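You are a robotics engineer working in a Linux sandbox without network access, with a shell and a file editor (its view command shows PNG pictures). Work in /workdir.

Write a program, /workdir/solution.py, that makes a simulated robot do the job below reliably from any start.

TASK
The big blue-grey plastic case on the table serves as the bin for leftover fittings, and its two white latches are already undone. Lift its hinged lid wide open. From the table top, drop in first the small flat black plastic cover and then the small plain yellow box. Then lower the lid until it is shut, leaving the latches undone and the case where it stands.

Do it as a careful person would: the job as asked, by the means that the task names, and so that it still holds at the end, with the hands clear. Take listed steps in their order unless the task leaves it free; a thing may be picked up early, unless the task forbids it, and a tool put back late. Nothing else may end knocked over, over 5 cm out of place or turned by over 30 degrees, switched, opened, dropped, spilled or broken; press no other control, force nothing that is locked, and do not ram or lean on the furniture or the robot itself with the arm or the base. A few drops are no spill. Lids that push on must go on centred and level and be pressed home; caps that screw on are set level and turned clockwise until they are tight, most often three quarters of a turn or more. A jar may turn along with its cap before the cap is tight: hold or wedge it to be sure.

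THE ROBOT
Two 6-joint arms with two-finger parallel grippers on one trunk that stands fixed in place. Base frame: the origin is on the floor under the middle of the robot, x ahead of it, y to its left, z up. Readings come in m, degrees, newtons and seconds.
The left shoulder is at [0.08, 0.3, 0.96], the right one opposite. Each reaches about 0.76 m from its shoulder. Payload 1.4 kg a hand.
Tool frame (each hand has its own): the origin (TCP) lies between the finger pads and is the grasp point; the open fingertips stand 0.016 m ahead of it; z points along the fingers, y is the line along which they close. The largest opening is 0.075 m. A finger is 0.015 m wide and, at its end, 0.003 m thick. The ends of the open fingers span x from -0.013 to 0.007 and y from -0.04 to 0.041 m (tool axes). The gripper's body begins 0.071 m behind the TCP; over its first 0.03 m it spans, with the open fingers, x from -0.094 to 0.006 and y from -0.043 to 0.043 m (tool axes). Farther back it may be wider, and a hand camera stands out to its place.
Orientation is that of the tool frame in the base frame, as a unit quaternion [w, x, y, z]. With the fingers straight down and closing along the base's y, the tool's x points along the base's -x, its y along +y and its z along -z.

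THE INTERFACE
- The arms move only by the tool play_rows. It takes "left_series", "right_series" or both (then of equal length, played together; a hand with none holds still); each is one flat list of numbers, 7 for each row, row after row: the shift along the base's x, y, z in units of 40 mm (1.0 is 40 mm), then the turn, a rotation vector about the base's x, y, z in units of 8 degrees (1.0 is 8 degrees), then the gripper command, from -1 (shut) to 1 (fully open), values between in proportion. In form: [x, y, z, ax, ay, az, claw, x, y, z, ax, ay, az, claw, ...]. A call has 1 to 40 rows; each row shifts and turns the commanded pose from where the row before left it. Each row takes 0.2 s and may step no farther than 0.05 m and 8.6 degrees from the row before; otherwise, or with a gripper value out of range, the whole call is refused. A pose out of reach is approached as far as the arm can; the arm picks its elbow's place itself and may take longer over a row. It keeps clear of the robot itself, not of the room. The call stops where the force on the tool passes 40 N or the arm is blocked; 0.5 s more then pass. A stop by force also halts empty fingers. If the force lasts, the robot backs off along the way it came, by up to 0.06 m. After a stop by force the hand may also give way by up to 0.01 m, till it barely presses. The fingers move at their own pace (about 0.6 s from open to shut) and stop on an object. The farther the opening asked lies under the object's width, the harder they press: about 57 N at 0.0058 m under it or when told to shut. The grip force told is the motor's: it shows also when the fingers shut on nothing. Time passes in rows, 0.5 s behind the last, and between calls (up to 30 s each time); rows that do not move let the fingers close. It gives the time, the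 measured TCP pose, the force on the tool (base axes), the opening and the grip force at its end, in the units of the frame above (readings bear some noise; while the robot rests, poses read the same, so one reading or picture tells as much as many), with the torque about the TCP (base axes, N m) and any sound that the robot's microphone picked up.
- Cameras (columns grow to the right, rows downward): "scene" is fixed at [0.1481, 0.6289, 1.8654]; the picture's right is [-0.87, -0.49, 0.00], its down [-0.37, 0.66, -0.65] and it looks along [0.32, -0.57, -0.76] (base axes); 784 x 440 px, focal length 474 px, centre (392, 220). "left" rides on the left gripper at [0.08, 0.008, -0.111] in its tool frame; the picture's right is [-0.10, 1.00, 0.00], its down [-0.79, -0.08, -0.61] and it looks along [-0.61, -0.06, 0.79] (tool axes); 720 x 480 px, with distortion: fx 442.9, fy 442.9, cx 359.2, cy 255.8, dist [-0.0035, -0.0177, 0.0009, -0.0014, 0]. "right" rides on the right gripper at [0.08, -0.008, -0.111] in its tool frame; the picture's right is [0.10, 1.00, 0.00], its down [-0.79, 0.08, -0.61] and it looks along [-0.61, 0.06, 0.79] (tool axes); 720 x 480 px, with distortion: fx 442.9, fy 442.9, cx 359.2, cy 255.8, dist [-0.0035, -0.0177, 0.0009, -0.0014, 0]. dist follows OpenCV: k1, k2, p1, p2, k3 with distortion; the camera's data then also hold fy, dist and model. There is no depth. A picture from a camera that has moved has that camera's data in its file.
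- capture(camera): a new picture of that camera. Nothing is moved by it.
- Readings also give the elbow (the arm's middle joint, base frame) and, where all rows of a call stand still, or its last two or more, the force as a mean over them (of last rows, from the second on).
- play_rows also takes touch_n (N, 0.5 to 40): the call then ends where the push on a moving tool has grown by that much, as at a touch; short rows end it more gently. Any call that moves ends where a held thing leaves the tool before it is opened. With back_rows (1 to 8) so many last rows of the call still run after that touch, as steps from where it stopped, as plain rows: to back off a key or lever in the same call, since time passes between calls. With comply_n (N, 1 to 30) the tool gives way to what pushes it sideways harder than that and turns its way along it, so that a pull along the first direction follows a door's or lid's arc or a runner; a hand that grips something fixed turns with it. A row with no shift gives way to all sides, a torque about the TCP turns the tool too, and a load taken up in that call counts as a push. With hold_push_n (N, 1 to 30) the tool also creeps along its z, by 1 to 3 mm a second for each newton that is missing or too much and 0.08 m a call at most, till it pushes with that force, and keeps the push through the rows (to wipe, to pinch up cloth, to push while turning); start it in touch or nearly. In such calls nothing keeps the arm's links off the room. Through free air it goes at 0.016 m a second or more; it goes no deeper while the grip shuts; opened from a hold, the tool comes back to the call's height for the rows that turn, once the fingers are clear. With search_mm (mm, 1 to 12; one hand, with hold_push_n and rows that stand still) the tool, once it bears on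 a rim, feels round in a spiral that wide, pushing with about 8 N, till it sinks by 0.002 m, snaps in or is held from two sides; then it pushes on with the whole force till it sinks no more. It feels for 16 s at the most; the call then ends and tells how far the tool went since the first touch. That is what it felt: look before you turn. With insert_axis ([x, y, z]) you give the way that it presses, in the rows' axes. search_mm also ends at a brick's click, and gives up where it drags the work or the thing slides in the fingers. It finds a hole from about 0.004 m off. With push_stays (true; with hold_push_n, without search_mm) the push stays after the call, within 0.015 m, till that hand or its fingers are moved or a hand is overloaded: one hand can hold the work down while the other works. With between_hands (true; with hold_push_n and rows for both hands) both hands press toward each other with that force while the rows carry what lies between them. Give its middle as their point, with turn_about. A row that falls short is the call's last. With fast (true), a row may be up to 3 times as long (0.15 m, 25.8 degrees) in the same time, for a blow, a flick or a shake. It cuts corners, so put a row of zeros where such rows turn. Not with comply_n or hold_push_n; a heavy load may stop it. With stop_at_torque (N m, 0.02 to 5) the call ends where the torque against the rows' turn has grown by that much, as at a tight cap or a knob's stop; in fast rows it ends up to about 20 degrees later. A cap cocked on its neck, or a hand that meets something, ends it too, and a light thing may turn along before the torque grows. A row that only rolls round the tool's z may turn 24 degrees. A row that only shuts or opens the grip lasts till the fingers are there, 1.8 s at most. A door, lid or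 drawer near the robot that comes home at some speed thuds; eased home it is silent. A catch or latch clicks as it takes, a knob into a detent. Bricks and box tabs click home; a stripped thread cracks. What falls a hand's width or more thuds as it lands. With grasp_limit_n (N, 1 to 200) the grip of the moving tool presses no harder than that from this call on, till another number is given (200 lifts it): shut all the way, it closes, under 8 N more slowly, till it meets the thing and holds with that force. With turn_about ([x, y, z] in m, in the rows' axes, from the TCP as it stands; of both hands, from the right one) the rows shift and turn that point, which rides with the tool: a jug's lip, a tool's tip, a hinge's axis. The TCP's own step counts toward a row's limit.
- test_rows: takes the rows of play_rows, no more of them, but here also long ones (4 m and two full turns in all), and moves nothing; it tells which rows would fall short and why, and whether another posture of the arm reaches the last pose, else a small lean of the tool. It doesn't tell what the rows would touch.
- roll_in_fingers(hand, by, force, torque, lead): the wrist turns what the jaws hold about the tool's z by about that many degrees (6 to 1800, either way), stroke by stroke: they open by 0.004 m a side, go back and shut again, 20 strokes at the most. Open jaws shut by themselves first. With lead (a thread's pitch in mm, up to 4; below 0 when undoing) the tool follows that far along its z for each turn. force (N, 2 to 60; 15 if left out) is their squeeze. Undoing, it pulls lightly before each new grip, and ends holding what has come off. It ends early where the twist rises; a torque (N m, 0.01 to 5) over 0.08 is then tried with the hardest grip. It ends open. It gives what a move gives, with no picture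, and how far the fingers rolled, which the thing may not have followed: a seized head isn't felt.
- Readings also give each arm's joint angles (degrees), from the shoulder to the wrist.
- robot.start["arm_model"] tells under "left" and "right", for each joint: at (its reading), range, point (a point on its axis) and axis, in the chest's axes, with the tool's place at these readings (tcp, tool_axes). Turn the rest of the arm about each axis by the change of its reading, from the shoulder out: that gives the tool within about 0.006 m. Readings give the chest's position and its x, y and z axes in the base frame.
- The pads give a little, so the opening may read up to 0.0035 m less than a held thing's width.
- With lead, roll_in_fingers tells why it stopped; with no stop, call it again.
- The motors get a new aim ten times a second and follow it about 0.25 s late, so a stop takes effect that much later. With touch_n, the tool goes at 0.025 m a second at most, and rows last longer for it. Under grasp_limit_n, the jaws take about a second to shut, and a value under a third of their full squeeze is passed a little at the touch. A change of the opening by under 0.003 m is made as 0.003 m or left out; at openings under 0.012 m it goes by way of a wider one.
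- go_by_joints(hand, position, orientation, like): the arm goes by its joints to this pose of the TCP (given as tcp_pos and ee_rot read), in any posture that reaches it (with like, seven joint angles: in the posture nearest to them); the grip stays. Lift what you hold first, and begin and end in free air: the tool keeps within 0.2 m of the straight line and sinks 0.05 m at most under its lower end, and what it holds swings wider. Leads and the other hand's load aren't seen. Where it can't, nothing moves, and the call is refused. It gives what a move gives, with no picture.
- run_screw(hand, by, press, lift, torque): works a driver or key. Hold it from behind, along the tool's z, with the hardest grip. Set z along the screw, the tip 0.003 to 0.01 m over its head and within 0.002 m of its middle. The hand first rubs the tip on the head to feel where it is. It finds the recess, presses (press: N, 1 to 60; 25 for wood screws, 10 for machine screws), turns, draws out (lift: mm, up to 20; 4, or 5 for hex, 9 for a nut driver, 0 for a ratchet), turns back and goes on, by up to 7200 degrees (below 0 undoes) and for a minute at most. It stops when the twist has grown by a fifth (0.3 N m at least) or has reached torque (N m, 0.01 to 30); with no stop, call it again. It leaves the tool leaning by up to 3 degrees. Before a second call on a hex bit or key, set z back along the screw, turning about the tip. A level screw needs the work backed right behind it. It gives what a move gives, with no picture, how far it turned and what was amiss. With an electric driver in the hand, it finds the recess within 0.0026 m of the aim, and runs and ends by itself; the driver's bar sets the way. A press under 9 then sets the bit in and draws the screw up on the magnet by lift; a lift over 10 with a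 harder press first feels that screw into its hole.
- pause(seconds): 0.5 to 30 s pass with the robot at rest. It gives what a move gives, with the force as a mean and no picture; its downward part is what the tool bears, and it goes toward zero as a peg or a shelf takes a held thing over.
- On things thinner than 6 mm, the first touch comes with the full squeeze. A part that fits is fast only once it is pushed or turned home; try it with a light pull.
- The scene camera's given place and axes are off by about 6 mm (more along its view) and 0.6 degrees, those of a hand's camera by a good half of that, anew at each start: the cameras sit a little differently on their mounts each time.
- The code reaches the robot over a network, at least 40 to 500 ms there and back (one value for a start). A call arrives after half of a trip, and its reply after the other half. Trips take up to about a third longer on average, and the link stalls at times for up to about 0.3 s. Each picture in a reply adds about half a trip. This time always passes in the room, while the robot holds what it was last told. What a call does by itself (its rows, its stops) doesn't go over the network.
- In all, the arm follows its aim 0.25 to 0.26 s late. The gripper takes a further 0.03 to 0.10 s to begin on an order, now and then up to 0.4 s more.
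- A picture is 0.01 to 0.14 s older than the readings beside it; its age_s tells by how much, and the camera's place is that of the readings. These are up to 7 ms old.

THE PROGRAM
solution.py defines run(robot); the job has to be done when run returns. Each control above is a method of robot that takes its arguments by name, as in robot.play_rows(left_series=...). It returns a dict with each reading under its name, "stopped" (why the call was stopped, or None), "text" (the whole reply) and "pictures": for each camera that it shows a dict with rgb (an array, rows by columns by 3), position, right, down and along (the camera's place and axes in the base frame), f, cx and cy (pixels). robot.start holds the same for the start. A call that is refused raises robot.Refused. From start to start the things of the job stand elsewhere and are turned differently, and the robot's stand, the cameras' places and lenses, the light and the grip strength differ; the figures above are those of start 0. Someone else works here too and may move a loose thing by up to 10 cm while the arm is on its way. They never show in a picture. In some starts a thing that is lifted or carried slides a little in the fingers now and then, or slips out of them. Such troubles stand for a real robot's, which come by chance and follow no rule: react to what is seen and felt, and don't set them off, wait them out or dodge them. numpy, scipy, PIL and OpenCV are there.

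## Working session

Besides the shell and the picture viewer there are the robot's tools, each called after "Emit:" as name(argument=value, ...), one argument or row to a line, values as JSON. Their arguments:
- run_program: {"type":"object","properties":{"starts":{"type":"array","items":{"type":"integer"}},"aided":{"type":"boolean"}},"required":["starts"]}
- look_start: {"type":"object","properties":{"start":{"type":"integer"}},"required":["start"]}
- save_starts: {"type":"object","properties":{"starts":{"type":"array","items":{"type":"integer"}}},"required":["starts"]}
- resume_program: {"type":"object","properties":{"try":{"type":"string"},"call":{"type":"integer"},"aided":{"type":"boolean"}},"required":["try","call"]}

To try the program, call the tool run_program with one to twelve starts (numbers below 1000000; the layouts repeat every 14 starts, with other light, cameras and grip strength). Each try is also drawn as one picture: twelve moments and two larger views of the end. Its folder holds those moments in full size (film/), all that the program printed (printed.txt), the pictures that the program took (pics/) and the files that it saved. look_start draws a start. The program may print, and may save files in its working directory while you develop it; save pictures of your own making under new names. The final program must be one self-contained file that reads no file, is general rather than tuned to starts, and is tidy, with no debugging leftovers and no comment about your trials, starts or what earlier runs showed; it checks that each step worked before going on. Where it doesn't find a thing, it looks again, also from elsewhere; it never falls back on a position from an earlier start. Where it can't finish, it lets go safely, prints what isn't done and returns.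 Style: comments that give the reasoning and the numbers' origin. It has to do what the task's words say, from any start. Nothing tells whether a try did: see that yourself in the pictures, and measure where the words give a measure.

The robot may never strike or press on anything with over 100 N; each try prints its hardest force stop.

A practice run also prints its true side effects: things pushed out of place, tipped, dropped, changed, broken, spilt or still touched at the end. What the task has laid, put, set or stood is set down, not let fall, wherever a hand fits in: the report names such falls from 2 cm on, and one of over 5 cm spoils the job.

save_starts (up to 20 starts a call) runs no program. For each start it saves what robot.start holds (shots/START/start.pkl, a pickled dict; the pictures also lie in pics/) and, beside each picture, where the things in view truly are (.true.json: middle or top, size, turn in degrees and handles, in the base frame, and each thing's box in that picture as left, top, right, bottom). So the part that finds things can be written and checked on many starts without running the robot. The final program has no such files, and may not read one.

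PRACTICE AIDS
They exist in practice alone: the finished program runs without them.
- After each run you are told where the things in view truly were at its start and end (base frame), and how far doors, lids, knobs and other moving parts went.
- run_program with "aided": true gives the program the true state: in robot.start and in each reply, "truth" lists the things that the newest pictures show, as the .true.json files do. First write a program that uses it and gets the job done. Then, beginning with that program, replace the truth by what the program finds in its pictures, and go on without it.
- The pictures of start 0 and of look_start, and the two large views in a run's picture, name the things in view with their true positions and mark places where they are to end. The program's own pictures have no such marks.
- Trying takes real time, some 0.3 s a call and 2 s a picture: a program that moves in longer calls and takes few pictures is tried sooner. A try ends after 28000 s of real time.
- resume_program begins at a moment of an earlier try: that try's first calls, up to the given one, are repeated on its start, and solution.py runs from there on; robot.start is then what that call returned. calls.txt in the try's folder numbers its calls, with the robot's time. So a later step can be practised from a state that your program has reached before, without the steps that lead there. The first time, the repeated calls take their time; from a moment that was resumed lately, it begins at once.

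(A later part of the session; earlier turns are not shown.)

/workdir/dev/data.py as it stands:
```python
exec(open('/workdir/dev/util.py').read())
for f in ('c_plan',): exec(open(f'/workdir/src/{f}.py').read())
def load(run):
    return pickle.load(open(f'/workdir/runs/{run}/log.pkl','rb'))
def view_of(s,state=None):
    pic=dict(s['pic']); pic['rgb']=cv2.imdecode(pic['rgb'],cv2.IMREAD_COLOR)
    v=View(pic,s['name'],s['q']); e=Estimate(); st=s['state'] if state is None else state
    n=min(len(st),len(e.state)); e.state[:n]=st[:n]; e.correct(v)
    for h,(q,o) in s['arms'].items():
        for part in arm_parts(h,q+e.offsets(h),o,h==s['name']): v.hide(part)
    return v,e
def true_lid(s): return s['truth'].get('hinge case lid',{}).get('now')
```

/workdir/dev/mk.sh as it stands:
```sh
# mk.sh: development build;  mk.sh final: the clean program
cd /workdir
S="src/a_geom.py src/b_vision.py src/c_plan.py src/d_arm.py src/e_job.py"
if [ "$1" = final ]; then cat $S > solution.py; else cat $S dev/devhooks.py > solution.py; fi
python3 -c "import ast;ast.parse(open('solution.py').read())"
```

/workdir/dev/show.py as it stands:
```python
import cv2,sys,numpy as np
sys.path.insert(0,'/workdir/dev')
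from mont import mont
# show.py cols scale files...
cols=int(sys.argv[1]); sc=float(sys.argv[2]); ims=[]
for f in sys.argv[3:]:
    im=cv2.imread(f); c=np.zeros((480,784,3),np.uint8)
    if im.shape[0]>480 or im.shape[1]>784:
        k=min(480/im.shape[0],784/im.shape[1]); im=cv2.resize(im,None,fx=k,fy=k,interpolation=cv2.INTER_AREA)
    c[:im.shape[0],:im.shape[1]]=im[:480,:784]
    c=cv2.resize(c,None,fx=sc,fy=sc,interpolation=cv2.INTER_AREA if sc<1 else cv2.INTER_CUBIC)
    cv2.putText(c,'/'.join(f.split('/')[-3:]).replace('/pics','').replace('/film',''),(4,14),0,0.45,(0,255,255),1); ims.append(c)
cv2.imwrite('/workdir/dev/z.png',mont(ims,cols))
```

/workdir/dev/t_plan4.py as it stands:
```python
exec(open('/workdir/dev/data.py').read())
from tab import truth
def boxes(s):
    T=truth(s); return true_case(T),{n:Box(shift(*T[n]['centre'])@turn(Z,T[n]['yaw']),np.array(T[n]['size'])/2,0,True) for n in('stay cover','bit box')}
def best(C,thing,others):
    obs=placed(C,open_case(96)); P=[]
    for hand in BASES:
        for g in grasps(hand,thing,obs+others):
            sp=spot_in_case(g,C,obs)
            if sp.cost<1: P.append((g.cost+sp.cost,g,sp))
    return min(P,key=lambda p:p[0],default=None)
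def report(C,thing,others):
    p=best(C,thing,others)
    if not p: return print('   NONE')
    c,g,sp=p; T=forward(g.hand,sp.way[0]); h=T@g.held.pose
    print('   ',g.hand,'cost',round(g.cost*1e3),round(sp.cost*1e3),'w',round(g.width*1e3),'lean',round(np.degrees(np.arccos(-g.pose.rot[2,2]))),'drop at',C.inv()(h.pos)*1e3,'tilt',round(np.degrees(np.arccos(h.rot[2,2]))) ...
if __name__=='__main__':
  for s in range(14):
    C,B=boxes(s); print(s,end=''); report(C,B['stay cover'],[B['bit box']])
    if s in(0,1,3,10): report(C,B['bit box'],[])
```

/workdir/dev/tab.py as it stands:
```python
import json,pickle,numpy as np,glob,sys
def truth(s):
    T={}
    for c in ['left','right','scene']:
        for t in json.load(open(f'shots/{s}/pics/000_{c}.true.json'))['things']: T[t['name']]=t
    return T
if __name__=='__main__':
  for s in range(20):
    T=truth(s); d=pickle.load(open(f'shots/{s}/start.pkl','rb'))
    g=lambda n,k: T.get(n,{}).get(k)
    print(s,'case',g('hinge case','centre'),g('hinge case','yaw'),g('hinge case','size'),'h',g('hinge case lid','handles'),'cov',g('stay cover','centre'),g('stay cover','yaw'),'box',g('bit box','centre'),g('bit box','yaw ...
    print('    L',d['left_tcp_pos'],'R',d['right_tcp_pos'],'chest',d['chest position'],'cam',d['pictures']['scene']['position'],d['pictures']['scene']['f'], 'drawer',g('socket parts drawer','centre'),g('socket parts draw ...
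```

Emit:
run_program(
  starts=[4049,4050,4051,4052,4053,4054,4055],
)

```text
start 4049: the program ran to its end; ended at 364 s after 157 calls; force stops 0; side effects: none; picture: runs/054_start4049/film.png
truly, at the start (base frame, m): hinge case lid middle [0.62, 0.159, 0.994], turned to -0.0 degrees (shut 0.0, open 100.0); stay cover middle [0.471, -0.137, 0.888], turned 161.0 degrees; hinge case middle [0.62, 0.16, 0.93], turned -30.0 degrees; bit box middle [0.46, -0.01, 0.919], turned -180.0 degrees; hinge case left latch middle [0.434, 0.057, 0.952], turned to 80.0 degrees (shut 0.0, open 80.0); socket parts drawer middle [0.574, 0.157, 0.749], slid to 0.0 (shut 0.0, open 0.372); hinge case right latch middle [0.624, -0.053, 0.952], turned to 80.0 degrees (shut 0.0, open 80.0); pipe bender lever middle [0.582, 0.592, 0.945], turned to 0.0 degrees (shut 0.0, open 100.0); small wall unit middle [0.46, -0.68, 0.725], turned -90.0 degrees; last length of the pipe in the bender middle [0.63, 0.574, 0.92], turned to 0.0 degrees (shut 0.0, open 30.0); breakers drawer middle [0.574, 0.612, 0.749], slid to 0.0 (shut 0.0, open 0.372)
truly, at the end (base frame, m): hinge case lid middle [0.62, 0.159, 0.994], turned to -0.0 degrees (shut 0.0, open 100.0); hinge case middle [0.62, 0.16, 0.93], turned -30.0 degrees; pipe bender lever middle [0.582, 0.592, 0.945], turned to 0.0 degrees (shut 0.0, open 100.0); last length of the pipe in the bender middle [0.63, 0.574, 0.92], turned to 0.0 degrees (shut 0.0, open 30.0); fourth length of the pipe in the bender middle [0.63, 0.658, 0.92], turned to 0.0 degrees (shut 0.0, open 23.0); hinge case left latch middle [0.434, 0.058, 0.952], turned to 80.0 degrees (shut 0.0, open 80.0); third length of the pipe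 in the bender middle [0.63, 0.681, 0.92], turned to 0.0 degrees (shut 0.0, open 23.0)
truly, parts that move: hinge case lid turns from 0 (shut) to 100 (open) degrees: -0 at the start, -0 to 95 on the way, -0 at the end; hinge case left latch turns from 0 (shut) to 80 (open) degrees: 80 at the start, 80 to 80 on the way, 80 at the end; socket parts drawer slides from 0 (shut) to 372 (open) mm: 0 at the start, 0 to 0 on the way, 0 at the end; hinge case right latch turns from 0 (shut) to 80 (open) degrees: 80 at the start, 80 to 80 on the way, 80 at the end; pipe bender lever turns from 0 (shut) to 100 (open) degrees: 0 at the start, 0 to 0 on the way, 0 at the end; last length of the pipe in the bender turns from 0 (shut) to 30 (open) degrees: 0 at the start, 0 to 0 on the way, 0 at the end; breakers drawer slides from 0 (shut) to 372 (open) mm: 0 at the start, 0 to 0 on the way, 0 at the end; fourth length of the pipe in the bender turns from 0 (shut) to 23 (open) degrees: 0 at the start, 0 to 0 on the way, 0 at the end
Done: the cover and the box are in the case, and its lid is shut.

start 4050: the program ran to its end; ended at 359 s after 154 calls; force stops 0; side effects: none; picture: runs/054_start4050/film.png
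truly, at the start (base frame, m): hinge case lid middle [0.57, 0.109, 0.994], turned to -0.0 degrees (shut 0.0, open 100.0); stay cover middle [0.404, -0.172, 0.888], turned -165.0 degrees; hinge case middle [0.57, 0.11, 0.93], turned -30.0 degrees; bit box middle [0.41, -0.06, 0.919], turned -180.0 degrees; hinge case right latch middle [0.574, -0.103, 0.952], turned to 80.0 degrees (shut 0.0, open 80.0); hinge case left latch middle [0.384, 0.007, 0.952], turned to 80.0 degrees (shut 0.0, open 80.0); socket parts drawer middle [0.524, 0.107, 0.749], slid to 0.0 (shut 0.0, open 0.372); pipe bender lever middle [0.532, 0.542, 0.945], turned to 0.0 degrees (shut 0.0, open 100.0); last length of the pipe in the bender middle [0.58, 0.524, 0.92], turned to 0.0 degrees (shut 0.0, open 30.0); breakers drawer middle [0.524, 0.562, 0.749], slid to 0.0 (shut 0.0, open 0.372); fourth length of the pipe in the bender middle [0.58, 0.608, 0.92], turned to 0.0 degrees (shut 0.0, open 23.0); third length of the pipe in the bender middle [0.58, 0.631, 0.92], turned to 0.0 degrees (shut 0.0, open 23.0); insulating tape middle [0.79, -0.11, 0.889], turned -90.0 degrees; pipe bender roller middle [0.556, 0.66, 0.92], turned to 0.0 degrees (shut 0.0, open 360.0); second length of the pipe in the bender middle [0.58, 0.655, 0.92], turned to 0.0 degrees (shut 0.0, open 23.0)
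truly, at the end (base frame, m): hinge case lid middle [0.57, 0.109, 0.994], turned to -0.0 degrees (shut 0.0, open 100.0); hinge case middle [0.57, 0.11, 0.93], turned -30.0 degrees; pipe bender lever middle [0.532, 0.542, 0.945], turned to 0.0 degrees (shut 0.0, open 100.0); last length of the pipe in the bender middle [0.58, 0.524, 0.92], turned to 0.0 degrees (shut 0.0, open 30.0); fourth length of the pipe in the bender middle [0.58, 0.608, 0.92], turned to 0.0 degrees (shut 0.0, open 23.0); pipe bender roller middle [0.556, 0.66, 0.92], turned to 0.0 degrees (shut 0.0, open 360.0); third length of the pipe in the bender middle [0.58, 0.631, 0.92], turned to 0.0 degrees (shut 0.0, open 23.0); second length of the pipe in the bender middle [0.58, 0.655, 0.92], turned to 0.0 degrees (shut 0.0, open 23.0); breakers drawer middle [0.524, 0.562, 0.749], slid to 0.0 (shut 0.0, open 0.372)
truly, parts that move: hinge case lid turns from 0 (shut) to 100 (open) degrees: -0 at the start, -0 to 95.1 on the way, -0 at the end; hinge case right latch turns from 0 (shut) to 80 (open) degrees: 80 at the start, 80 to 80 on the way, 80 at the end; hinge case left latch turns from 0 (shut) to 80 (open) degrees: 80 at the start, 80 to 80 on the way, 80 at the end; socket parts drawer slides from 0 (shut) to 372 (open) mm: 0 at the start, 0 to 0 on the way, 0 at the end; pipe bender lever turns from 0 (shut) to 100 (open) degrees: 0 at the start, 0 to 0 on the way, 0 at the end; last length of the pipe in the bender turns from 0 (shut) to 30 (open) degrees: 0 at the start, 0 to 0 on the way, 0 at the end; breakers drawer slides from 0 (shut) to 372 (open) mm: 0 at the start, 0 to 0 on the way, 0 at the end; fourth length of the pipe in the bender turns from 0 (shut) to 23 (open) degrees: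 0 at the start, 0 to 0 on the way, 0 at the end
Done: the cover and the box are in the case, and its lid is shut.

start 4051: the program ran to its end; ended at 421 s after 168 calls; force stops 0; side effects: none; picture: runs/054_start4051/film.png
truly, at the start (base frame, m): hinge case lid middle [0.57, 0.109, 0.994], turned to -0.0 degrees (shut 0.0, open 100.0); stay cover middle [0.553, -0.163, 0.888], turned -30.0 degrees; hinge case middle [0.57, 0.11, 0.93], turned -30.0 degrees; bit box middle [0.41, -0.06, 0.919], turned -180.0 degrees; hinge case right latch middle [0.574, -0.103, 0.952], turned to 80.0 degrees (shut 0.0, open 80.0); hinge case left latch middle [0.384, 0.007, 0.952], turned to 80.0 degrees (shut 0.0, open 80.0); socket parts drawer middle [0.524, 0.107, 0.749], slid to 0.0 (shut 0.0, open 0.372); pipe bender lever middle [0.532, 0.542, 0.945], turned to 0.0 degrees (shut 0.0, open 100.0); last length of the pipe in the bender middle [0.58, 0.524, 0.92], turned to 0.0 degrees (shut 0.0, open 30.0); breakers drawer middle [0.524, 0.562, 0.749], slid to 0.0 (shut 0.0, open 0.372); insulating tape middle [0.79, -0.11, 0.889], turned -90.0 degrees; pipe bender roller middle [0.556, 0.66, 0.92], turned to 0.0 degrees (shut 0.0, open 360.0)
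truly, at the end (base frame, m): hinge case lid middle [0.57, 0.109, 0.994], turned to -0.0 degrees (shut 0.0, open 100.0); hinge case middle [0.57, 0.11, 0.93], turned -30.0 degrees; pipe bender lever middle [0.532, 0.542, 0.945], turned to 0.0 degrees (shut 0.0, open 100.0); last length of the pipe in the bender middle [0.58, 0.524, 0.92], turned to 0.0 degrees (shut 0.0, open 30.0); pipe bender roller middle [0.556, 0.66, 0.92], turned to 0.0 degrees (shut 0.0, open 360.0); breakers drawer middle [0.524, 0.562, 0.749], slid to 0.0 (shut 0.0, open 0.372)
truly, parts that move: hinge case lid turns from 0 (shut) to 100 (open) degrees: -0 at the start, -0 to 96.9 on the way, -0 at the end; hinge case right latch turns from 0 (shut) to 80 (open) degrees: 80 at the start, 80 to 80 on the way, 80 at the end; hinge case left latch turns from 0 (shut) to 80 (open) degrees: 80 at the start, 80 to 80 on the way, 80 at the end; socket parts drawer slides from 0 (shut) to 372 (open) mm: 0 at the start, 0 to 0 on the way, 0 at the end; pipe bender lever turns from 0 (shut) to 100 (open) degrees: 0 at the start, 0 to 0 on the way, 0 at the end; last length of the pipe in the bender turns from 0 (shut) to 30 (open) degrees: 0 at the start, 0 to 0 on the way, 0 at the end; breakers drawer slides from 0 (shut) to 372 (open) mm: 0 at the start, 0 to 0 on the way, 0 at the end; pipe bender roller turns from 0 (shut) to 360 (open) degrees: 0 at the start, 0 to 0 on the way, 0 at the end
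Done: the cover and the box are in the case, and its lid is shut.

start 4052: the program ran to its end; ended at 419 s after 151 calls; force stops 0; side effects: none; picture: runs/054_start4052/film.png
truly, at the start (base frame, m): hinge case lid middle [0.57, 0.159, 0.994], turned to -0.0 degrees (shut 0.0, open 100.0); stay cover middle [0.488, -0.119, 0.888], turned -14.0 degrees; hinge case middle [0.57, 0.16, 0.93], turned -30.0 degrees; bit box middle [0.41, -0.01, 0.919], turned -180.0 degrees; hinge case right latch middle [0.574, -0.053, 0.952], turned to 80.0 degrees (shut 0.0, open 80.0); pipe bender lever middle [0.532, 0.592, 0.945], turned to 0.0 degrees (shut 0.0, open 100.0); hinge case left latch middle [0.384, 0.057, 0.952], turned to 80.0 degrees (shut 0.0, open 80.0); socket parts drawer middle [0.524, 0.157, 0.749], slid to 0.0 (shut 0.0, open 0.372); last length of the pipe in the bender middle [0.58, 0.574, 0.92], turned to 0.0 degrees (shut 0.0, open 30.0); breakers drawer middle [0.524, 0.612, 0.749], slid to 0.0 (shut 0.0, open 0.372); small wall unit middle [0.41, -0.68, 0.725], turned -90.0 degrees
truly, at the end (base frame, m): hinge case lid middle [0.571, 0.159, 0.994], turned to -0.0 degrees (shut 0.0, open 100.0); hinge case middle [0.572, 0.16, 0.93], turned -30.0 degrees; pipe bender lever middle [0.532, 0.592, 0.945], turned to 0.0 degrees (shut 0.0, open 100.0); last length of the pipe in the bender middle [0.58, 0.574, 0.92], turned to 0.0 degrees (shut 0.0, open 30.0); small wall unit middle [0.41, -0.68, 0.725], turned -90.0 degrees; hinge case left latch middle [0.385, 0.057, 0.952], turned to 80.0 degrees (shut 0.0, open 80.0)
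truly, parts that move: hinge case lid turns from 0 (shut) to 100 (open) degrees: -0 at the start, -0 to 97.5 on the way, -0 at the end; hinge case right latch turns from 0 (shut) to 80 (open) degrees: 80 at the start, 80 to 80 on the way, 80 at the end; pipe bender lever turns from 0 (shut) to 100 (open) degrees: 0 at the start, 0 to 0 on the way, 0 at the end; hinge case left latch turns from 0 (shut) to 80 (open) degrees: 80 at the start, 80 to 80 on the way, 80 at the end; socket parts drawer slides from 0 (shut) to 372 (open) mm: 0 at the start, 0 to 0 on the way, 0 at the end; last length of the pipe in the bender turns from 0 (shut) to 30 (open) degrees: 0 at the start, 0 to 0 on the way, 0 at the end; breakers drawer slides from 0 (shut) to 372 (open) mm: 0 at the start, 0 to 0 on the way, 0 at the end
Done: the cover and the box are in the case, and its lid is shut.

start 4053: the program ran to its end; ended at 391 s after 168 calls; force stops 0; side effects: none; picture: runs/054_start4053/film.png
truly, at the start (base frame, m): hinge case lid middle [0.57, 0.159, 0.994], turned to -0.0 degrees (shut 0.0, open 100.0); stay cover middle [0.503, -0.121, 0.888], turned 116.0 degrees; hinge case middle [0.57, 0.16, 0.93], turned -30.0 degrees; bit box middle [0.41, -0.01, 0.919], turned -180.0 degrees; hinge case right latch middle [0.574, -0.053, 0.952], turned to 80.0 degrees (shut 0.0, open 80.0); pipe bender lever middle [0.532, 0.592, 0.945], turned to 0.0 degrees (shut 0.0, open 100.0); hinge case left latch middle [0.384, 0.057, 0.952], turned to 80.0 degrees (shut 0.0, open 80.0); socket parts drawer middle [0.524, 0.157, 0.749], slid to 0.0 (shut 0.0, open 0.372); last length of the pipe in the bender middle [0.58, 0.574, 0.92], turned to 0.0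 degrees (shut 0.0, open 30.0); breakers drawer middle [0.524, 0.612, 0.749], slid to 0.0 (shut 0.0, open 0.372); fourth length of the pipe in the bender middle [0.58, 0.658, 0.92], turned to 0.0 degrees (shut 0.0, open 23.0); small wall unit middle [0.41, -0.68, 0.725], turned -90.0 degrees; third length of the pipe in the bender middle [0.58, 0.681, 0.92], turned to 0.0 degrees (shut 0.0, open 23.0)
truly, at the end (base frame, m): hinge case lid middle [0.659, 0.314, 1.127], turned to 96.5 degrees (shut 0.0, open 100.0); stay cover middle [0.636, -0.119, 0.888], turned 119.0 degrees; hinge case middle [0.57, 0.16, 0.93], turned -30.0 degrees; bit box middle [0.41, -0.01, 0.919], turned -180.0 degrees; pipe bender lever middle [0.532, 0.592, 0.945], turned to 0.0 degrees (shut 0.0, open 100.0); cup hinge middle [0.464, 0.224, 0.895], turned -28.0 degrees; last length of the pipe in the bender middle [0.58, 0.574, 0.92], turned to 0.0 degrees (shut 0.0, open 30.0); fourth length of the pipe in the bender middle [0.58, 0.658, 0.92], turned to 0.0 degrees (shut 0.0, open 23.0); third length of the pipe in the bender middle [0.58, 0.681, 0.92], turned to 0.0 degrees (shut 0.0, open 23.0); cup hinge middle [0.612, 0.242, 0.895], turned -24.0 degrees; hinge case left latch middle [0.384, 0.058, 0.952], turned to 80.0 degrees (shut 0.0, open 80.0); cup hinge middle [0.568, 0.165, 0.895], turned -35.0 degrees; breakers drawer middle [0.524, 0.612, 0.749], slid to 0.0 (shut 0.0, open 0.372); small wall unit middle [0.41, -0.68, 0.725], turned -90.0 degrees
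truly, parts that move: hinge case lid turns from 0 (shut) to 100 (open) degrees: -0 at the start, -0 to 96.5 on the way, 96.5 at the end; hinge case right latch turns from 0 (shut) to 80 (open) degrees: 80 at the start, 80 to 80 on the way, 80 at the end; pipe bender lever turns from 0 (shut) to 100 (open) degrees: 0 at the start, 0 to 0 on the way, 0 at the end; hinge case left latch turns from 0 (shut) to 80 (open) degrees: 80 at the start, 80 to 80 on the way, 80 at the end; socket parts drawer slides from 0 (shut) to 372 (open) mm: 0 at the start, 0 to 0 on the way, 0 at the end; last length of the pipe in the bender turns from 0 (shut) to 30 (open) degrees: 0 at the start, 0 to 0 on the way, 0 at the end; breakers drawer slides from 0 (shut) to 372 (open) mm: 0 at the start, 0 to 0 on the way, 0 at the end; fourth length of the pipe in the bender turns from 0 (shut) to 23 (open) degrees: 0 at the start, 0 to 0 on the way, 0 at the end
The black cover is not where it was seen.
Trouble: no hand can get round the black cover.
Trouble: no hand can get round the black cover.
Trouble: no hand can get round the black cover.
Not done: put in the black cover; put in the yellow box; shut the lid

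start 4054: the program ran to its end; ended at 502 s after 198 calls; force stops 0; side effects: none; picture: runs/054_start4054/film.png
truly, at the start (base frame, m): hinge case lid middle [0.57, 0.159, 0.994], turned to -0.0 degrees (shut 0.0, open 100.0); stay cover middle [0.453, -0.125, 0.888], turned 15.0 degrees; hinge case middle [0.57, 0.16, 0.93], turned -30.0 degrees; bit box middle [0.41, -0.01, 0.919], turned -180.0 degrees; hinge case right latch middle [0.574, -0.053, 0.952], turned to 80.0 degrees (shut 0.0, open 80.0); pipe bender lever middle [0.532, 0.592, 0.945], turned to 0.0 degrees (shut 0.0, open 100.0); hinge case left latch middle [0.384, 0.057, 0.952], turned to 80.0 degrees (shut 0.0, open 80.0); socket parts drawer middle [0.524, 0.157, 0.749], slid to 0.0 (shut 0.0, open 0.372); last length of the pipe in the bender middle [0.58, 0.574, 0.92], turned to 0.0 degrees (shut 0.0, open 30.0); breakers drawer middle [0.524, 0.612, 0.749], slid to 0.0 (shut 0.0, open 0.372); small wall unit middle [0.41, -0.68, 0.725], turned -90.0 degrees; pipe bender roller middle [0.556, 0.71, 0.92], turned to 0.0 degrees (shut 0.0, open 360.0)
truly, at the end (base frame, m): hinge case lid middle [0.571, 0.159, 0.994], turned to -0.0 degrees (shut 0.0, open 100.0); hinge case middle [0.572, 0.16, 0.93], turned -30.0 degrees; pipe bender lever middle [0.532, 0.592, 0.945], turned to 0.0 degrees (shut 0.0, open 100.0); last length of the pipe in the bender middle [0.58, 0.574, 0.92], turned to 0.0 degrees (shut 0.0, open 30.0); pipe bender roller middle [0.556, 0.71, 0.92], turned to 0.0 degrees (shut 0.0, open 360.0); hinge case left latch middle [0.386, 0.057, 0.952], turned to 80.0 degrees (shut 0.0, open 80.0); small wall unit middle [0.41, -0.68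, 0.725], turned -90.0 degrees
truly, parts that move: hinge case lid turns from 0 (shut) to 100 (open) degrees: -0 at the start, -0 to 96.1 on the way, -0 at the end; hinge case right latch turns from 0 (shut) to 80 (open) degrees: 80 at the start, 80 to 80 on the way, 80 at the end; pipe bender lever turns from 0 (shut) to 100 (open) degrees: 0 at the start, 0 to 0 on the way, 0 at the end; hinge case left latch turns from 0 (shut) to 80 (open) degrees: 80 at the start, 80 to 80 on the way, 80 at the end; socket parts drawer slides from 0 (shut) to 372 (open) mm: 0 at the start, 0 to 0 on the way, 0 at the end; last length of the pipe in the bender turns from 0 (shut) to 30 (open) degrees: 0 at the start, 0 to 0 on the way, 0 at the end; breakers drawer slides from 0 (shut) to 372 (open) mm: 0 at the start, 0 to 0 on the way, 0 at the end; pipe bender roller turns from 0 (shut) to 360 (open) degrees: 0 at the start, 0 to 0 on the way, 0 at the end
The yellow box slipped out of the fingers.
The yellow box slipped out of the fingers.
Done: the cover and the box are in the case, and its lid is shut.

start 4055: the program ran to its end; ended at 371 s after 154 calls; force stops 0; side effects: none; picture: runs/054_start4055/film.png
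truly, at the start (base frame, m): hinge case lid middle [0.57, 0.159, 0.994], turned to -0.0 degrees (shut 0.0, open 100.0); stay cover middle [0.496, -0.117, 0.888], turned -162.0 degrees; hinge case middle [0.57, 0.16, 0.93], turned -30.0 degrees; bit box middle [0.41, -0.01, 0.919], turned -180.0 degrees; hinge case right latch middle [0.574, -0.053, 0.952], turned to 80.0 degrees (shut 0.0, open 80.0); pipe bender lever middle [0.532, 0.592, 0.945], turned to 0.0 degrees (shut 0.0, open 100.0); hinge case left latch middle [0.384, 0.057, 0.952], turned to 80.0 degrees (shut 0.0, open 80.0); socket parts drawer middle [0.524, 0.157, 0.749], slid to 0.0 (shut 0.0, open 0.372); last length of the pipe in the bender middle [0.58, 0.574, 0.92], turned to 0.0 degrees (shut 0.0, open 30.0); breakers drawer middle [0.524, 0.612, 0.749], slid to 0.0 (shut 0.0, open 0.372); small wall unit middle [0.41, -0.68, 0.725], turned -90.0 degrees; pipe bender roller middle [0.556, 0.71, 0.92], turned to 0.0 degrees (shut 0.0, open 360.0)
truly, at the end (base frame, m): hinge case lid middle [0.57, 0.159, 0.994], turned to -0.0 degrees (shut 0.0, open 100.0); hinge case middle [0.57, 0.16, 0.93], turned -30.0 degrees; pipe bender lever middle [0.532, 0.592, 0.945], turned to 0.0 degrees (shut 0.0, open 100.0); last length of the pipe in the bender middle [0.58, 0.574, 0.92], turned to 0.0 degrees (shut 0.0, open 30.0); pipe bender roller middle [0.556, 0.71, 0.92], turned to 0.0 degrees (shut 0.0, open 360.0); hinge case left latch middle [0.384, 0.058, 0.952], turned to 80.0 degrees (shut 0.0, open 80.0); small wall unit middle [0.41, -0.68, 0.725], turned -90.0 degrees
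truly, parts that move: hinge case lid turns from 0 (shut) to 100 (open) degrees: -0 at the start, -0 to 98.4 on the way, -0 at the end; hinge case right latch turns from 0 (shut) to 80 (open) degrees: 80 at the start, 80 to 80 on the way, 80 at the end; pipe bender lever turns from 0 (shut) to 100 (open) degrees: 0 at the start, 0 to 0 on the way, 0 at the end; hinge case left latch turns from 0 (shut) to 80 (open) degrees: 80 at the start, 80 to 80 on the way, 80 at the end; socket parts drawer slides from 0 (shut) to 372 (open) mm: 0 at the start, 0 to 0 on the way, 0 at the end; last length of the pipe in the bender turns from 0 (shut) to 30 (open) degrees: 0 at the start, 0 to 0 on the way, 0 at the end; breakers drawer slides from 0 (shut) to 372 (open) mm: 0 at the start, 0 to 0 on the way, 0 at the end; pipe bender roller turns from 0 (shut) to 360 (open) degrees: 0 at the start, 0 to 0 on the way, 0 at the end
Done: the cover and the box are in the case, and its lid is shut.
```

View /workdir/runs/054_start4053/film.png

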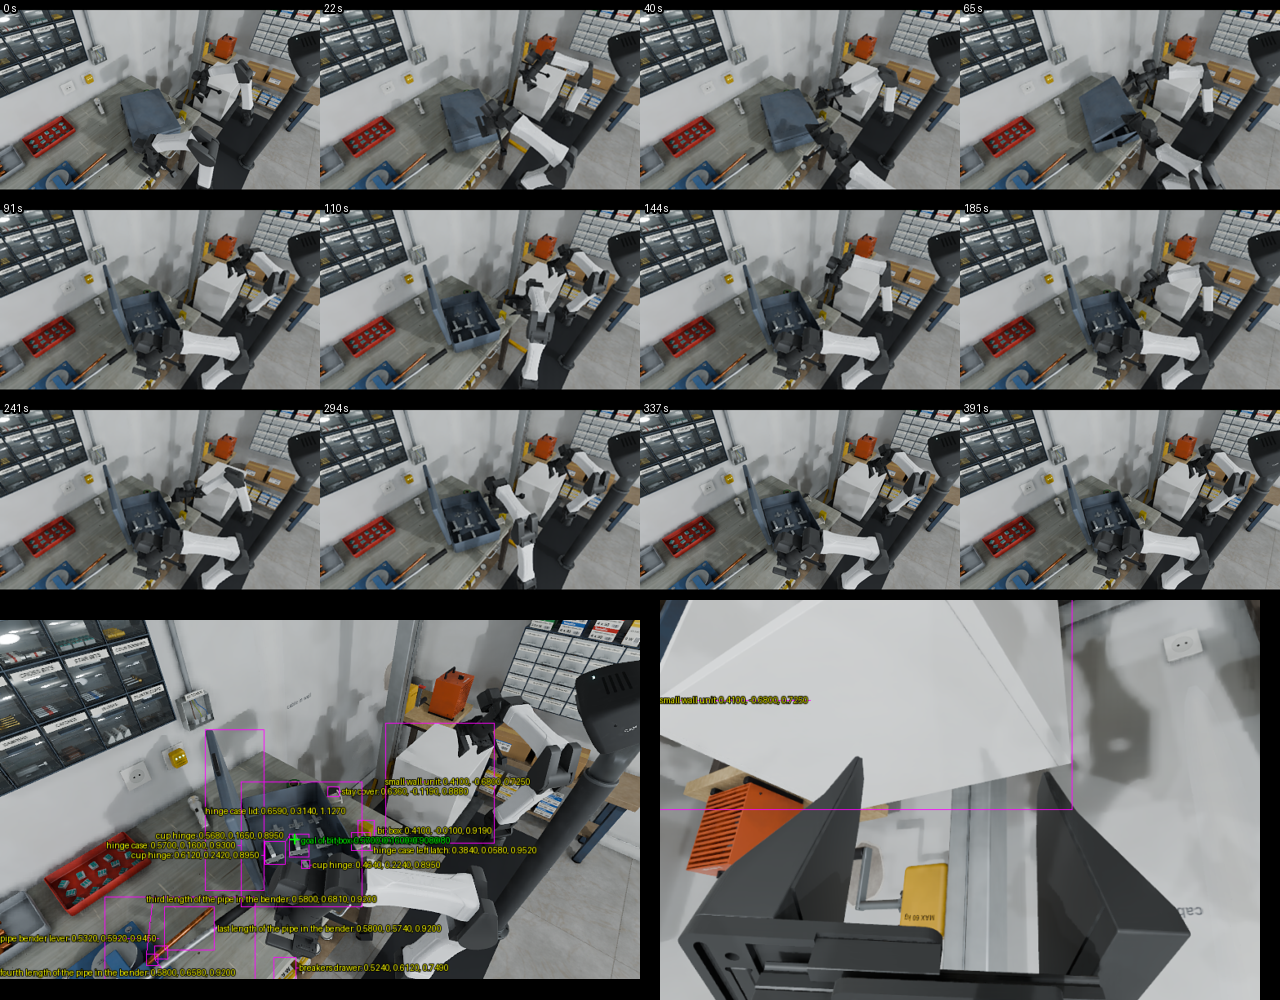

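View /workdir/runs/054_start4054/film.png

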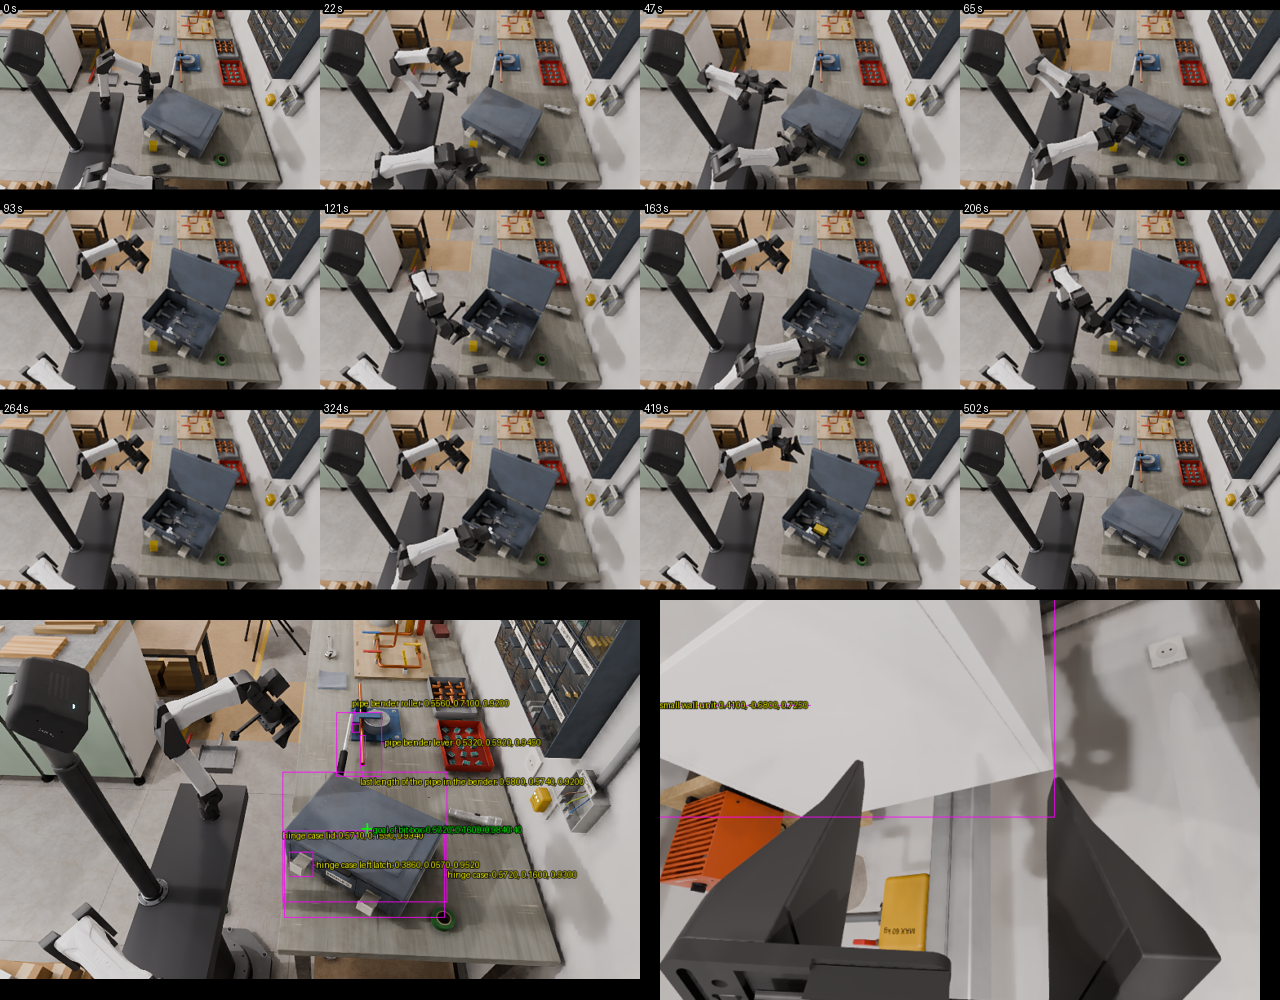

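```bash
cd /workdir && cp solution.py old/final_45d710b2.py && mkdir -p old/src_45d710b2 && cp src/*.py old/src_45d710b2/ && ls runs/054_start4053 runs/054_start4053/pics | head -80; sed -n 60,170p runs/054_start4053/calls.txt | cut -c1-110; ls dev
```

```text
runs/054_start4053:
calls.txt
film
film.png
pics
printed.txt
solution.py

runs/054_start4053/pics:
000_left.json
000_left.png
000_right.json
000_right.png
000_scene.json
000_scene.png
007_scene.json
007_scene.png
011_right.json
011_right.png
015_left.json
015_left.png
019_left.json
019_left.png
024_right.json
024_right.png
028_right.json
028_right.png
038_left.json
038_left.png
061_scene.json
061_scene.png
065_right.json
065_right.png
071_left.json
071_left.png
077_right.json
077_right.png
080_right.json
080_right.png
084_right.json
084_right.png
089_right.json
089_right.png
094_right.json
094_right.png
098_right.json
098_right.png
103_right.json
103_right.png
122_right.json
122_right.png
125_right.json
125_right.png
130_right.json
130_right.png
149_right.json
149_right.png
152_right.json
152_right.png
158_scene.json
158_scene.png
161_right.json
161_right.png
166_left.json
166_left.png
170_right.json
170_right.png
174_right.json
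174_right.png
177_right.json
177_right.png
183_scene.json
183_scene.png
186_left.json
186_left.png
191_right.json
191_right.png
194_right.json
194_right.png
198_right.json
60 134.8 s pause
61 134.9 s capture
62 143.9 s play_rows
63 144.9 s pause
64 145.0 s capture
65 155.9 s play_rows
66 158.2 s play_rows
67 159.3 s pause
68 159.4 s capture
69 163.0 s play_rows
70 164.7 s play_rows
71 165.8 s pause
72 165.8 s capture
73 174.9 s play_rows
74 175.9 s pause
75 176.0 s capture
76 182.7 s play_rows
77 184.0 s play_rows
78 185.1 s pause
79 185.2 s capture
80 187.7 s play_rows
81 188.9 s play_rows
82 189.7 s play_rows
83 190.5 s play_rows
84 191.3 s play_rows
85 192.1 s play_rows
86 192.9 s play_rows
87 193.7 s play_rows
88 194.5 s play_rows
89 195.3 s play_rows
90 198.3 s play_rows
91 200.5 s play_rows
92 201.5 s play_rows
93 204.1 s play_rows
94 210.3 s play_rows
95 211.4 s pause
96 211.5 s capture
97 220.2 s play_rows
98 221.3 s pause
99 221.4 s capture
100 228.9 s play_rows
101 231.1 s play_rows
102 232.2 s pause
103 232.3 s capture
104 235.2 s play_rows
105 236.4 s play_rows
106 237.3 s play_rows
107 238.1 s play_rows
108 238.9 s play_rows
109 239.7 s play_rows
110 240.5 s play_rows
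111 241.3 s play_rows
112 242.1 s play_rows
113 242.8 s play_rows
114 245.7 s play_rows
115 247.7 s play_rows
116 248.4 s play_rows
117 251.1 s play_rows
118 257.0 s play_rows
119 258.1 s pause
120 258.2 s capture
121 267.0 s play_rows
122 268.1 s pause
123 268.1 s capture
124 272.3 s play_rows
125 274.2 s play_rows
126 278.2 s play_rows
127 279.3 s pause
128 279.4 s capture
129 285.4 s play_rows
130 286.4 s pause
131 286.5 s capture
132 290.9 s play_rows
133 294.5 s play_rows
134 295.6 s pause
135 295.7 s capture
136 301.6 s play_rows
137 308.6 s play_rows
138 309.7 s pause
139 309.9 s capture
140 314.1 s play_rows
141 315.2 s pause
142 315.3 s capture
143 324.6 s play_rows
144 325.7 s pause
145 325.8 s capture
146 330.4 s play_rows
147 332.2 s play_rows
148 336.0 s play_rows
149 337.1 s pause
150 337.2 s capture
151 348.1 s play_rows
152 349.2 s pause
153 349.3 s capture
154 359.4 s play_rows
155 363.6 s play_rows
156 364.7 s pause
157 364.8 s capture
158 372.6 s play_rows
159 373.7 s pause
160 373.8 s capture
161 379.4 s play_rows
162 380.5 s pause
163 380.6 s capture
164 384.6 s play_rows
165 386.4 s play_rows
166 389.4 s play_rows
167 390.5 s pause
168 390.6 s capture
arm.pkl
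arm1.py
arm2.py
ba.py
ba2.py
blk2.pkl
blk3.pkl
cmap.py
cov.pkl
data.py
devhooks.py
dim.pkl
dim2.pkl
ds.pkl
ds.py
err.py
feas.py
fit1.pkl
fit1.py
fit2.py
force.json
infos.pkl
kin.py
landed.py
lg.sh
lib.py
mk.sh
mkds.py
mont.py
pnp1.py
reg2_new.pkl
reg2_old.pkl
reg3_new.pkl
reg3_old.pkl
reg_new.pkl
reg_old.pkl
show.py
sol_new.py
sol_ref.py
t1.py
t2.py
t3.py
t_blk.py
t_blk2.py
t_blk3.py
t_cage.py
t_case.py
t_cov.py
t_cov2.py
t_cov3.py
t_cov4.py
t_depth.py
t_disp.py
t_graze.py
t_lookout.py
t_lookout2.py
t_nudge.py
t_over.py
t_plan.py
t_plan2.py
t_plan3.py
t_plan4.py
t_plan5.py
t_plan6.py
t_pre.py
t_reg.py
t_reg2.py
t_reg3.py
t_reg_pic.py
t_reg_show.py
t_route.py
t_show.py
t_spot.py
t_spot2.py
t_spot3.py
t_things.py
t_tilt.py
t_tilt2.py
t_yel.py
t_yel2.py
t_yel3.py
t_yel4.py
t_yel5.py
tab.py
tips.py
tips2.py
tips3.py
util.py
vis.py
x_cal.py
z.png
z1.png
zoom.py
```

```bash
cd /workdir && bash dev/mk.sh && cat dev/t_disp.py && cat dev/t_plan6.py | head -60
```

```text
exec(open('/workdir/dev/t_plan4.py').read().replace("__name__=='__main__'","False"))
from multiprocessing import Pool
mode=sys.argv[1]
def one(k):
    rng=np.random.default_rng(k); s=[0,1,3,10][k%4] if mode!='cover' else k%14
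    C,B=boxes(s); obs=placed(C,open_case(96))
    name='stay cover' if mode=='cover' else 'bit box'; b=B[name]; others=[B['bit box']] if mode=='cover' else []
    half=b.half if mode!='lying' else np.array(YELLOW_BOX.rests[k//4%2])
    while True:
        d=rng.uniform(0.03,0.1)*turn(Z,rng.uniform(0,360))(X); p=b.pose.pos+d; p[2]=TABLE+half[2]
        t=Box(Pose(pos=p)@turn(Z,yaw_of(b.pose)+rng.uniform(-40,40)+(mode=='lying')*rng.uniform(0,180)),half)
        if p[0]>0.36 and p[1]>C.pos[1]-0.305 and distances(placed(C,case_body())+others,surface(t)).min()>0.004: break
    res=best(C,t,others); txt=f"{s} {np.round(C.inv()(p)*1e3)} yaw {round(yaw_of(C.inv()@t.pose))} h {half[2]*2e3} "
    for n in range(3):
        if res is not None and res[1].cost<=0.04: break
        known=[t.pose.pos,*C([(a*0.165,c*0.115,0) for a in(-1,1) for c in(-1,1)]),B['bit box'].pose.pos]+([B['stay cover'].pose.pos] if len(sys.argv)<4 else [])
        pull,plan=best_drag(t,known,obs+others)
        txt+=f"cost {res and round(res[1].cost*1e3)} "
        if pull is None: txt+=f'nodrag({len(pulls(t,known,obs+others))}) '; break
        t=t._replace(pose=shift(*0.7*pull)@t.pose); txt+=f'pull {np.round(pull*1e3)} '; res=best(C,t,others)
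    return (res[1].cost if res else 9), txt+f"-> {res and round(res[1].cost*1e3)}"
if __name__=='__main__':
    with Pool(2) as p: R=p.map(one,range(int(sys.argv[2])))
    print(mode,len(R),'none',sum(r[0]>1 for r in R),'pulls',sum('pull ' in r[1] for r in R))
    for r in sorted(R,reverse=True)[:12]: print(r[1])
__name__='x'; exec(open('/workdir/dev/t_plan4.py').read())
C,B=boxes(5); thing=B['stay cover']; obs=placed(C,open_case(98))+[B['bit box']]
pull=best_pull(thing,[C.pos]+[b.pose.pos for b in B.values()],obs); print(pull*1e3)
for hand in BASES:
    g=touch(hand,thing,pull,obs); print(hand,g.cost,g.way[0],np.degrees(np.arccos(-g.pose.rot[2,2])),clearance(hand,g.way,hand_points(0),obs).min())
for k in (.7,.85,1):
    print(k); report(C,thing._replace(pose=shift(*pull*k)@thing.pose),[B['bit box']],True)
```

Emit:
run_program(
  starts=[4053],
  aided=true,
)

```text
start 4053: the program ran to its end; ended at 364 s after 154 calls; force stops 0; side effects: none; picture: runs/055_start4053/film.png
truly, at the start (base frame, m): hinge case lid middle [0.57, 0.159, 0.994], turned to -0.0 degrees (shut 0.0, open 100.0); stay cover middle [0.503, -0.121, 0.888], turned 116.0 degrees; hinge case middle [0.57, 0.16, 0.93], turned -30.0 degrees; bit box middle [0.41, -0.01, 0.919], turned -180.0 degrees; hinge case right latch middle [0.574, -0.053, 0.952], turned to 80.0 degrees (shut 0.0, open 80.0); pipe bender lever middle [0.532, 0.592, 0.945], turned to 0.0 degrees (shut 0.0, open 100.0); hinge case left latch middle [0.384, 0.057, 0.952], turned to 80.0 degrees (shut 0.0, open 80.0); socket parts drawer middle [0.524, 0.157, 0.749], slid to 0.0 (shut 0.0, open 0.372); last length of the pipe in the bender middle [0.58, 0.574, 0.92], turned to 0.0 degrees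 (shut 0.0, open 30.0); breakers drawer middle [0.524, 0.612, 0.749], slid to 0.0 (shut 0.0, open 0.372); fourth length of the pipe in the bender middle [0.58, 0.658, 0.92], turned to 0.0 degrees (shut 0.0, open 23.0); small wall unit middle [0.41, -0.68, 0.725], turned -90.0 degrees; third length of the pipe in the bender middle [0.58, 0.681, 0.92], turned to 0.0 degrees (shut 0.0, open 23.0)
truly, at the end (base frame, m): hinge case lid middle [0.573, 0.159, 0.994], turned to -0.0 degrees (shut 0.0, open 100.0); hinge case middle [0.573, 0.159, 0.93], turned -30.0 degrees; pipe bender lever middle [0.532, 0.592, 0.945], turned to 0.0 degrees (shut 0.0, open 100.0); last length of the pipe in the bender middle [0.58, 0.574, 0.92], turned to 0.0 degrees (shut 0.0, open 30.0); fourth length of the pipe in the bender middle [0.58, 0.658, 0.92], turned to 0.0 degrees (shut 0.0, open 23.0); third length of the pipe in the bender middle [0.58, 0.681, 0.92], turned to 0.0 degrees (shut 0.0, open 23.0); hinge case left latch middle [0.387, 0.056, 0.952], turned to 80.0 degrees (shut 0.0, open 80.0); breakers drawer middle [0.524, 0.612, 0.749], slid to 0.0 (shut 0.0, open 0.372); small wall unit middle [0.41, -0.68, 0.725], turned -90.0 degrees
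truly, parts that move: hinge case lid turns from 0 (shut) to 100 (open) degrees: -0 at the start, -0 to 96.4 on the way, -0 at the end; hinge case right latch turns from 0 (shut) to 80 (open) degrees: 80 at the start, 80 to 80 on the way, 80 at the end; pipe bender lever turns from 0 (shut) to 100 (open) degrees: 0 at the start, 0 to 0 on the way, 0 at the end; hinge case left latch turns from 0 (shut) to 80 (open) degrees: 80 at the start, 80 to 80 on the way, 80 at the end; socket parts drawer slides from 0 (shut) to 372 (open) mm: 0 at the start, 0 to 0 on the way, 0 at the end; last length of the pipe in the bender turns from 0 (shut) to 30 (open) degrees: 0 at the start, 0 to 0 on the way, 0 at the end; breakers drawer slides from 0 (shut) to 372 (open) mm: 0 at the start, 0 to 0 on the way, 0 at the end; fourth length of the pipe in the bender turns from 0 (shut) to 23 (open) degrees: 0 at the start, 0 to 0 on the way, 0 at the end
Done: the cover and the box are in the case, and its lid is shut.
```

```bash
cd /workdir && bash dev/mk.sh final && cd runs/054_start4053/pics && python3 ../../../dev/show.py 4 0.55 077_right.png 080_right.png 084_right.png 089_right.png 094_right.png 098_right.png 103_right.png 122_right.png 125_right.png 130_right.png 149_right.png 152_right.png; ls /workdir/dev/z.png -la; cat /workdir/dev/t_plan4.py; cat 103_right.json | head -40
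```

```text
-rw-r--r-- 1 agent agent 1941131 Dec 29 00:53 /workdir/dev/z.png
exec(open('/workdir/dev/data.py').read())
from tab import truth
def boxes(s):
    T=truth(s); return true_case(T),{n:Box(shift(*T[n]['centre'])@turn(Z,T[n]['yaw']),np.array(T[n]['size'])/2,0,True) for n in('stay cover','bit box')}
def best(C,thing,others):
    obs=placed(C,open_case(96)); P=[]
    for hand in BASES:
        for g in grasps(hand,thing,obs+others):
            sp=spot_in_case(g,C,obs)
            if sp.cost<1: P.append((g.cost+sp.cost,g,sp))
    return min(P,key=lambda p:p[0],default=None)
def report(C,thing,others):
    p=best(C,thing,others)
    if not p: return print('   NONE')
    c,g,sp=p; T=forward(g.hand,sp.way[0]); h=T@g.held.pose
    print('   ',g.hand,'cost',round(g.cost*1e3),round(sp.cost*1e3),'w',round(g.width*1e3),'lean',round(np.degrees(np.arccos(-g.pose.rot[2,2]))),'drop at',C.inv()(h.pos)*1e3,'tilt',round(np.degrees(np.arccos(h.rot[2,2]))),'elbow',round(g.way[0,2]),round(sp.way[0,2]))
if __name__=='__main__':
  for s in range(14):
    C,B=boxes(s); print(s,end=''); report(C,B['stay cover'],[B['bit box']])
    if s in(0,1,3,10): report(C,B['bit box'],[])
{"position": [0.3958, -0.0877, 1.0074], "right": [0.3799, 0.7665, 0.5179], "down": [0.223, -0.6192, 0.7529], "along": [0.8977, -0.1705, -0.4061], "f": 442.9, "cx": 359.2, "cy": 255.8, "fy": 442.9, "dist": [-0.0035, -0.0177, 0.0009, -0.0014, 0], "model": "radial", "age_s": 0.042}
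```

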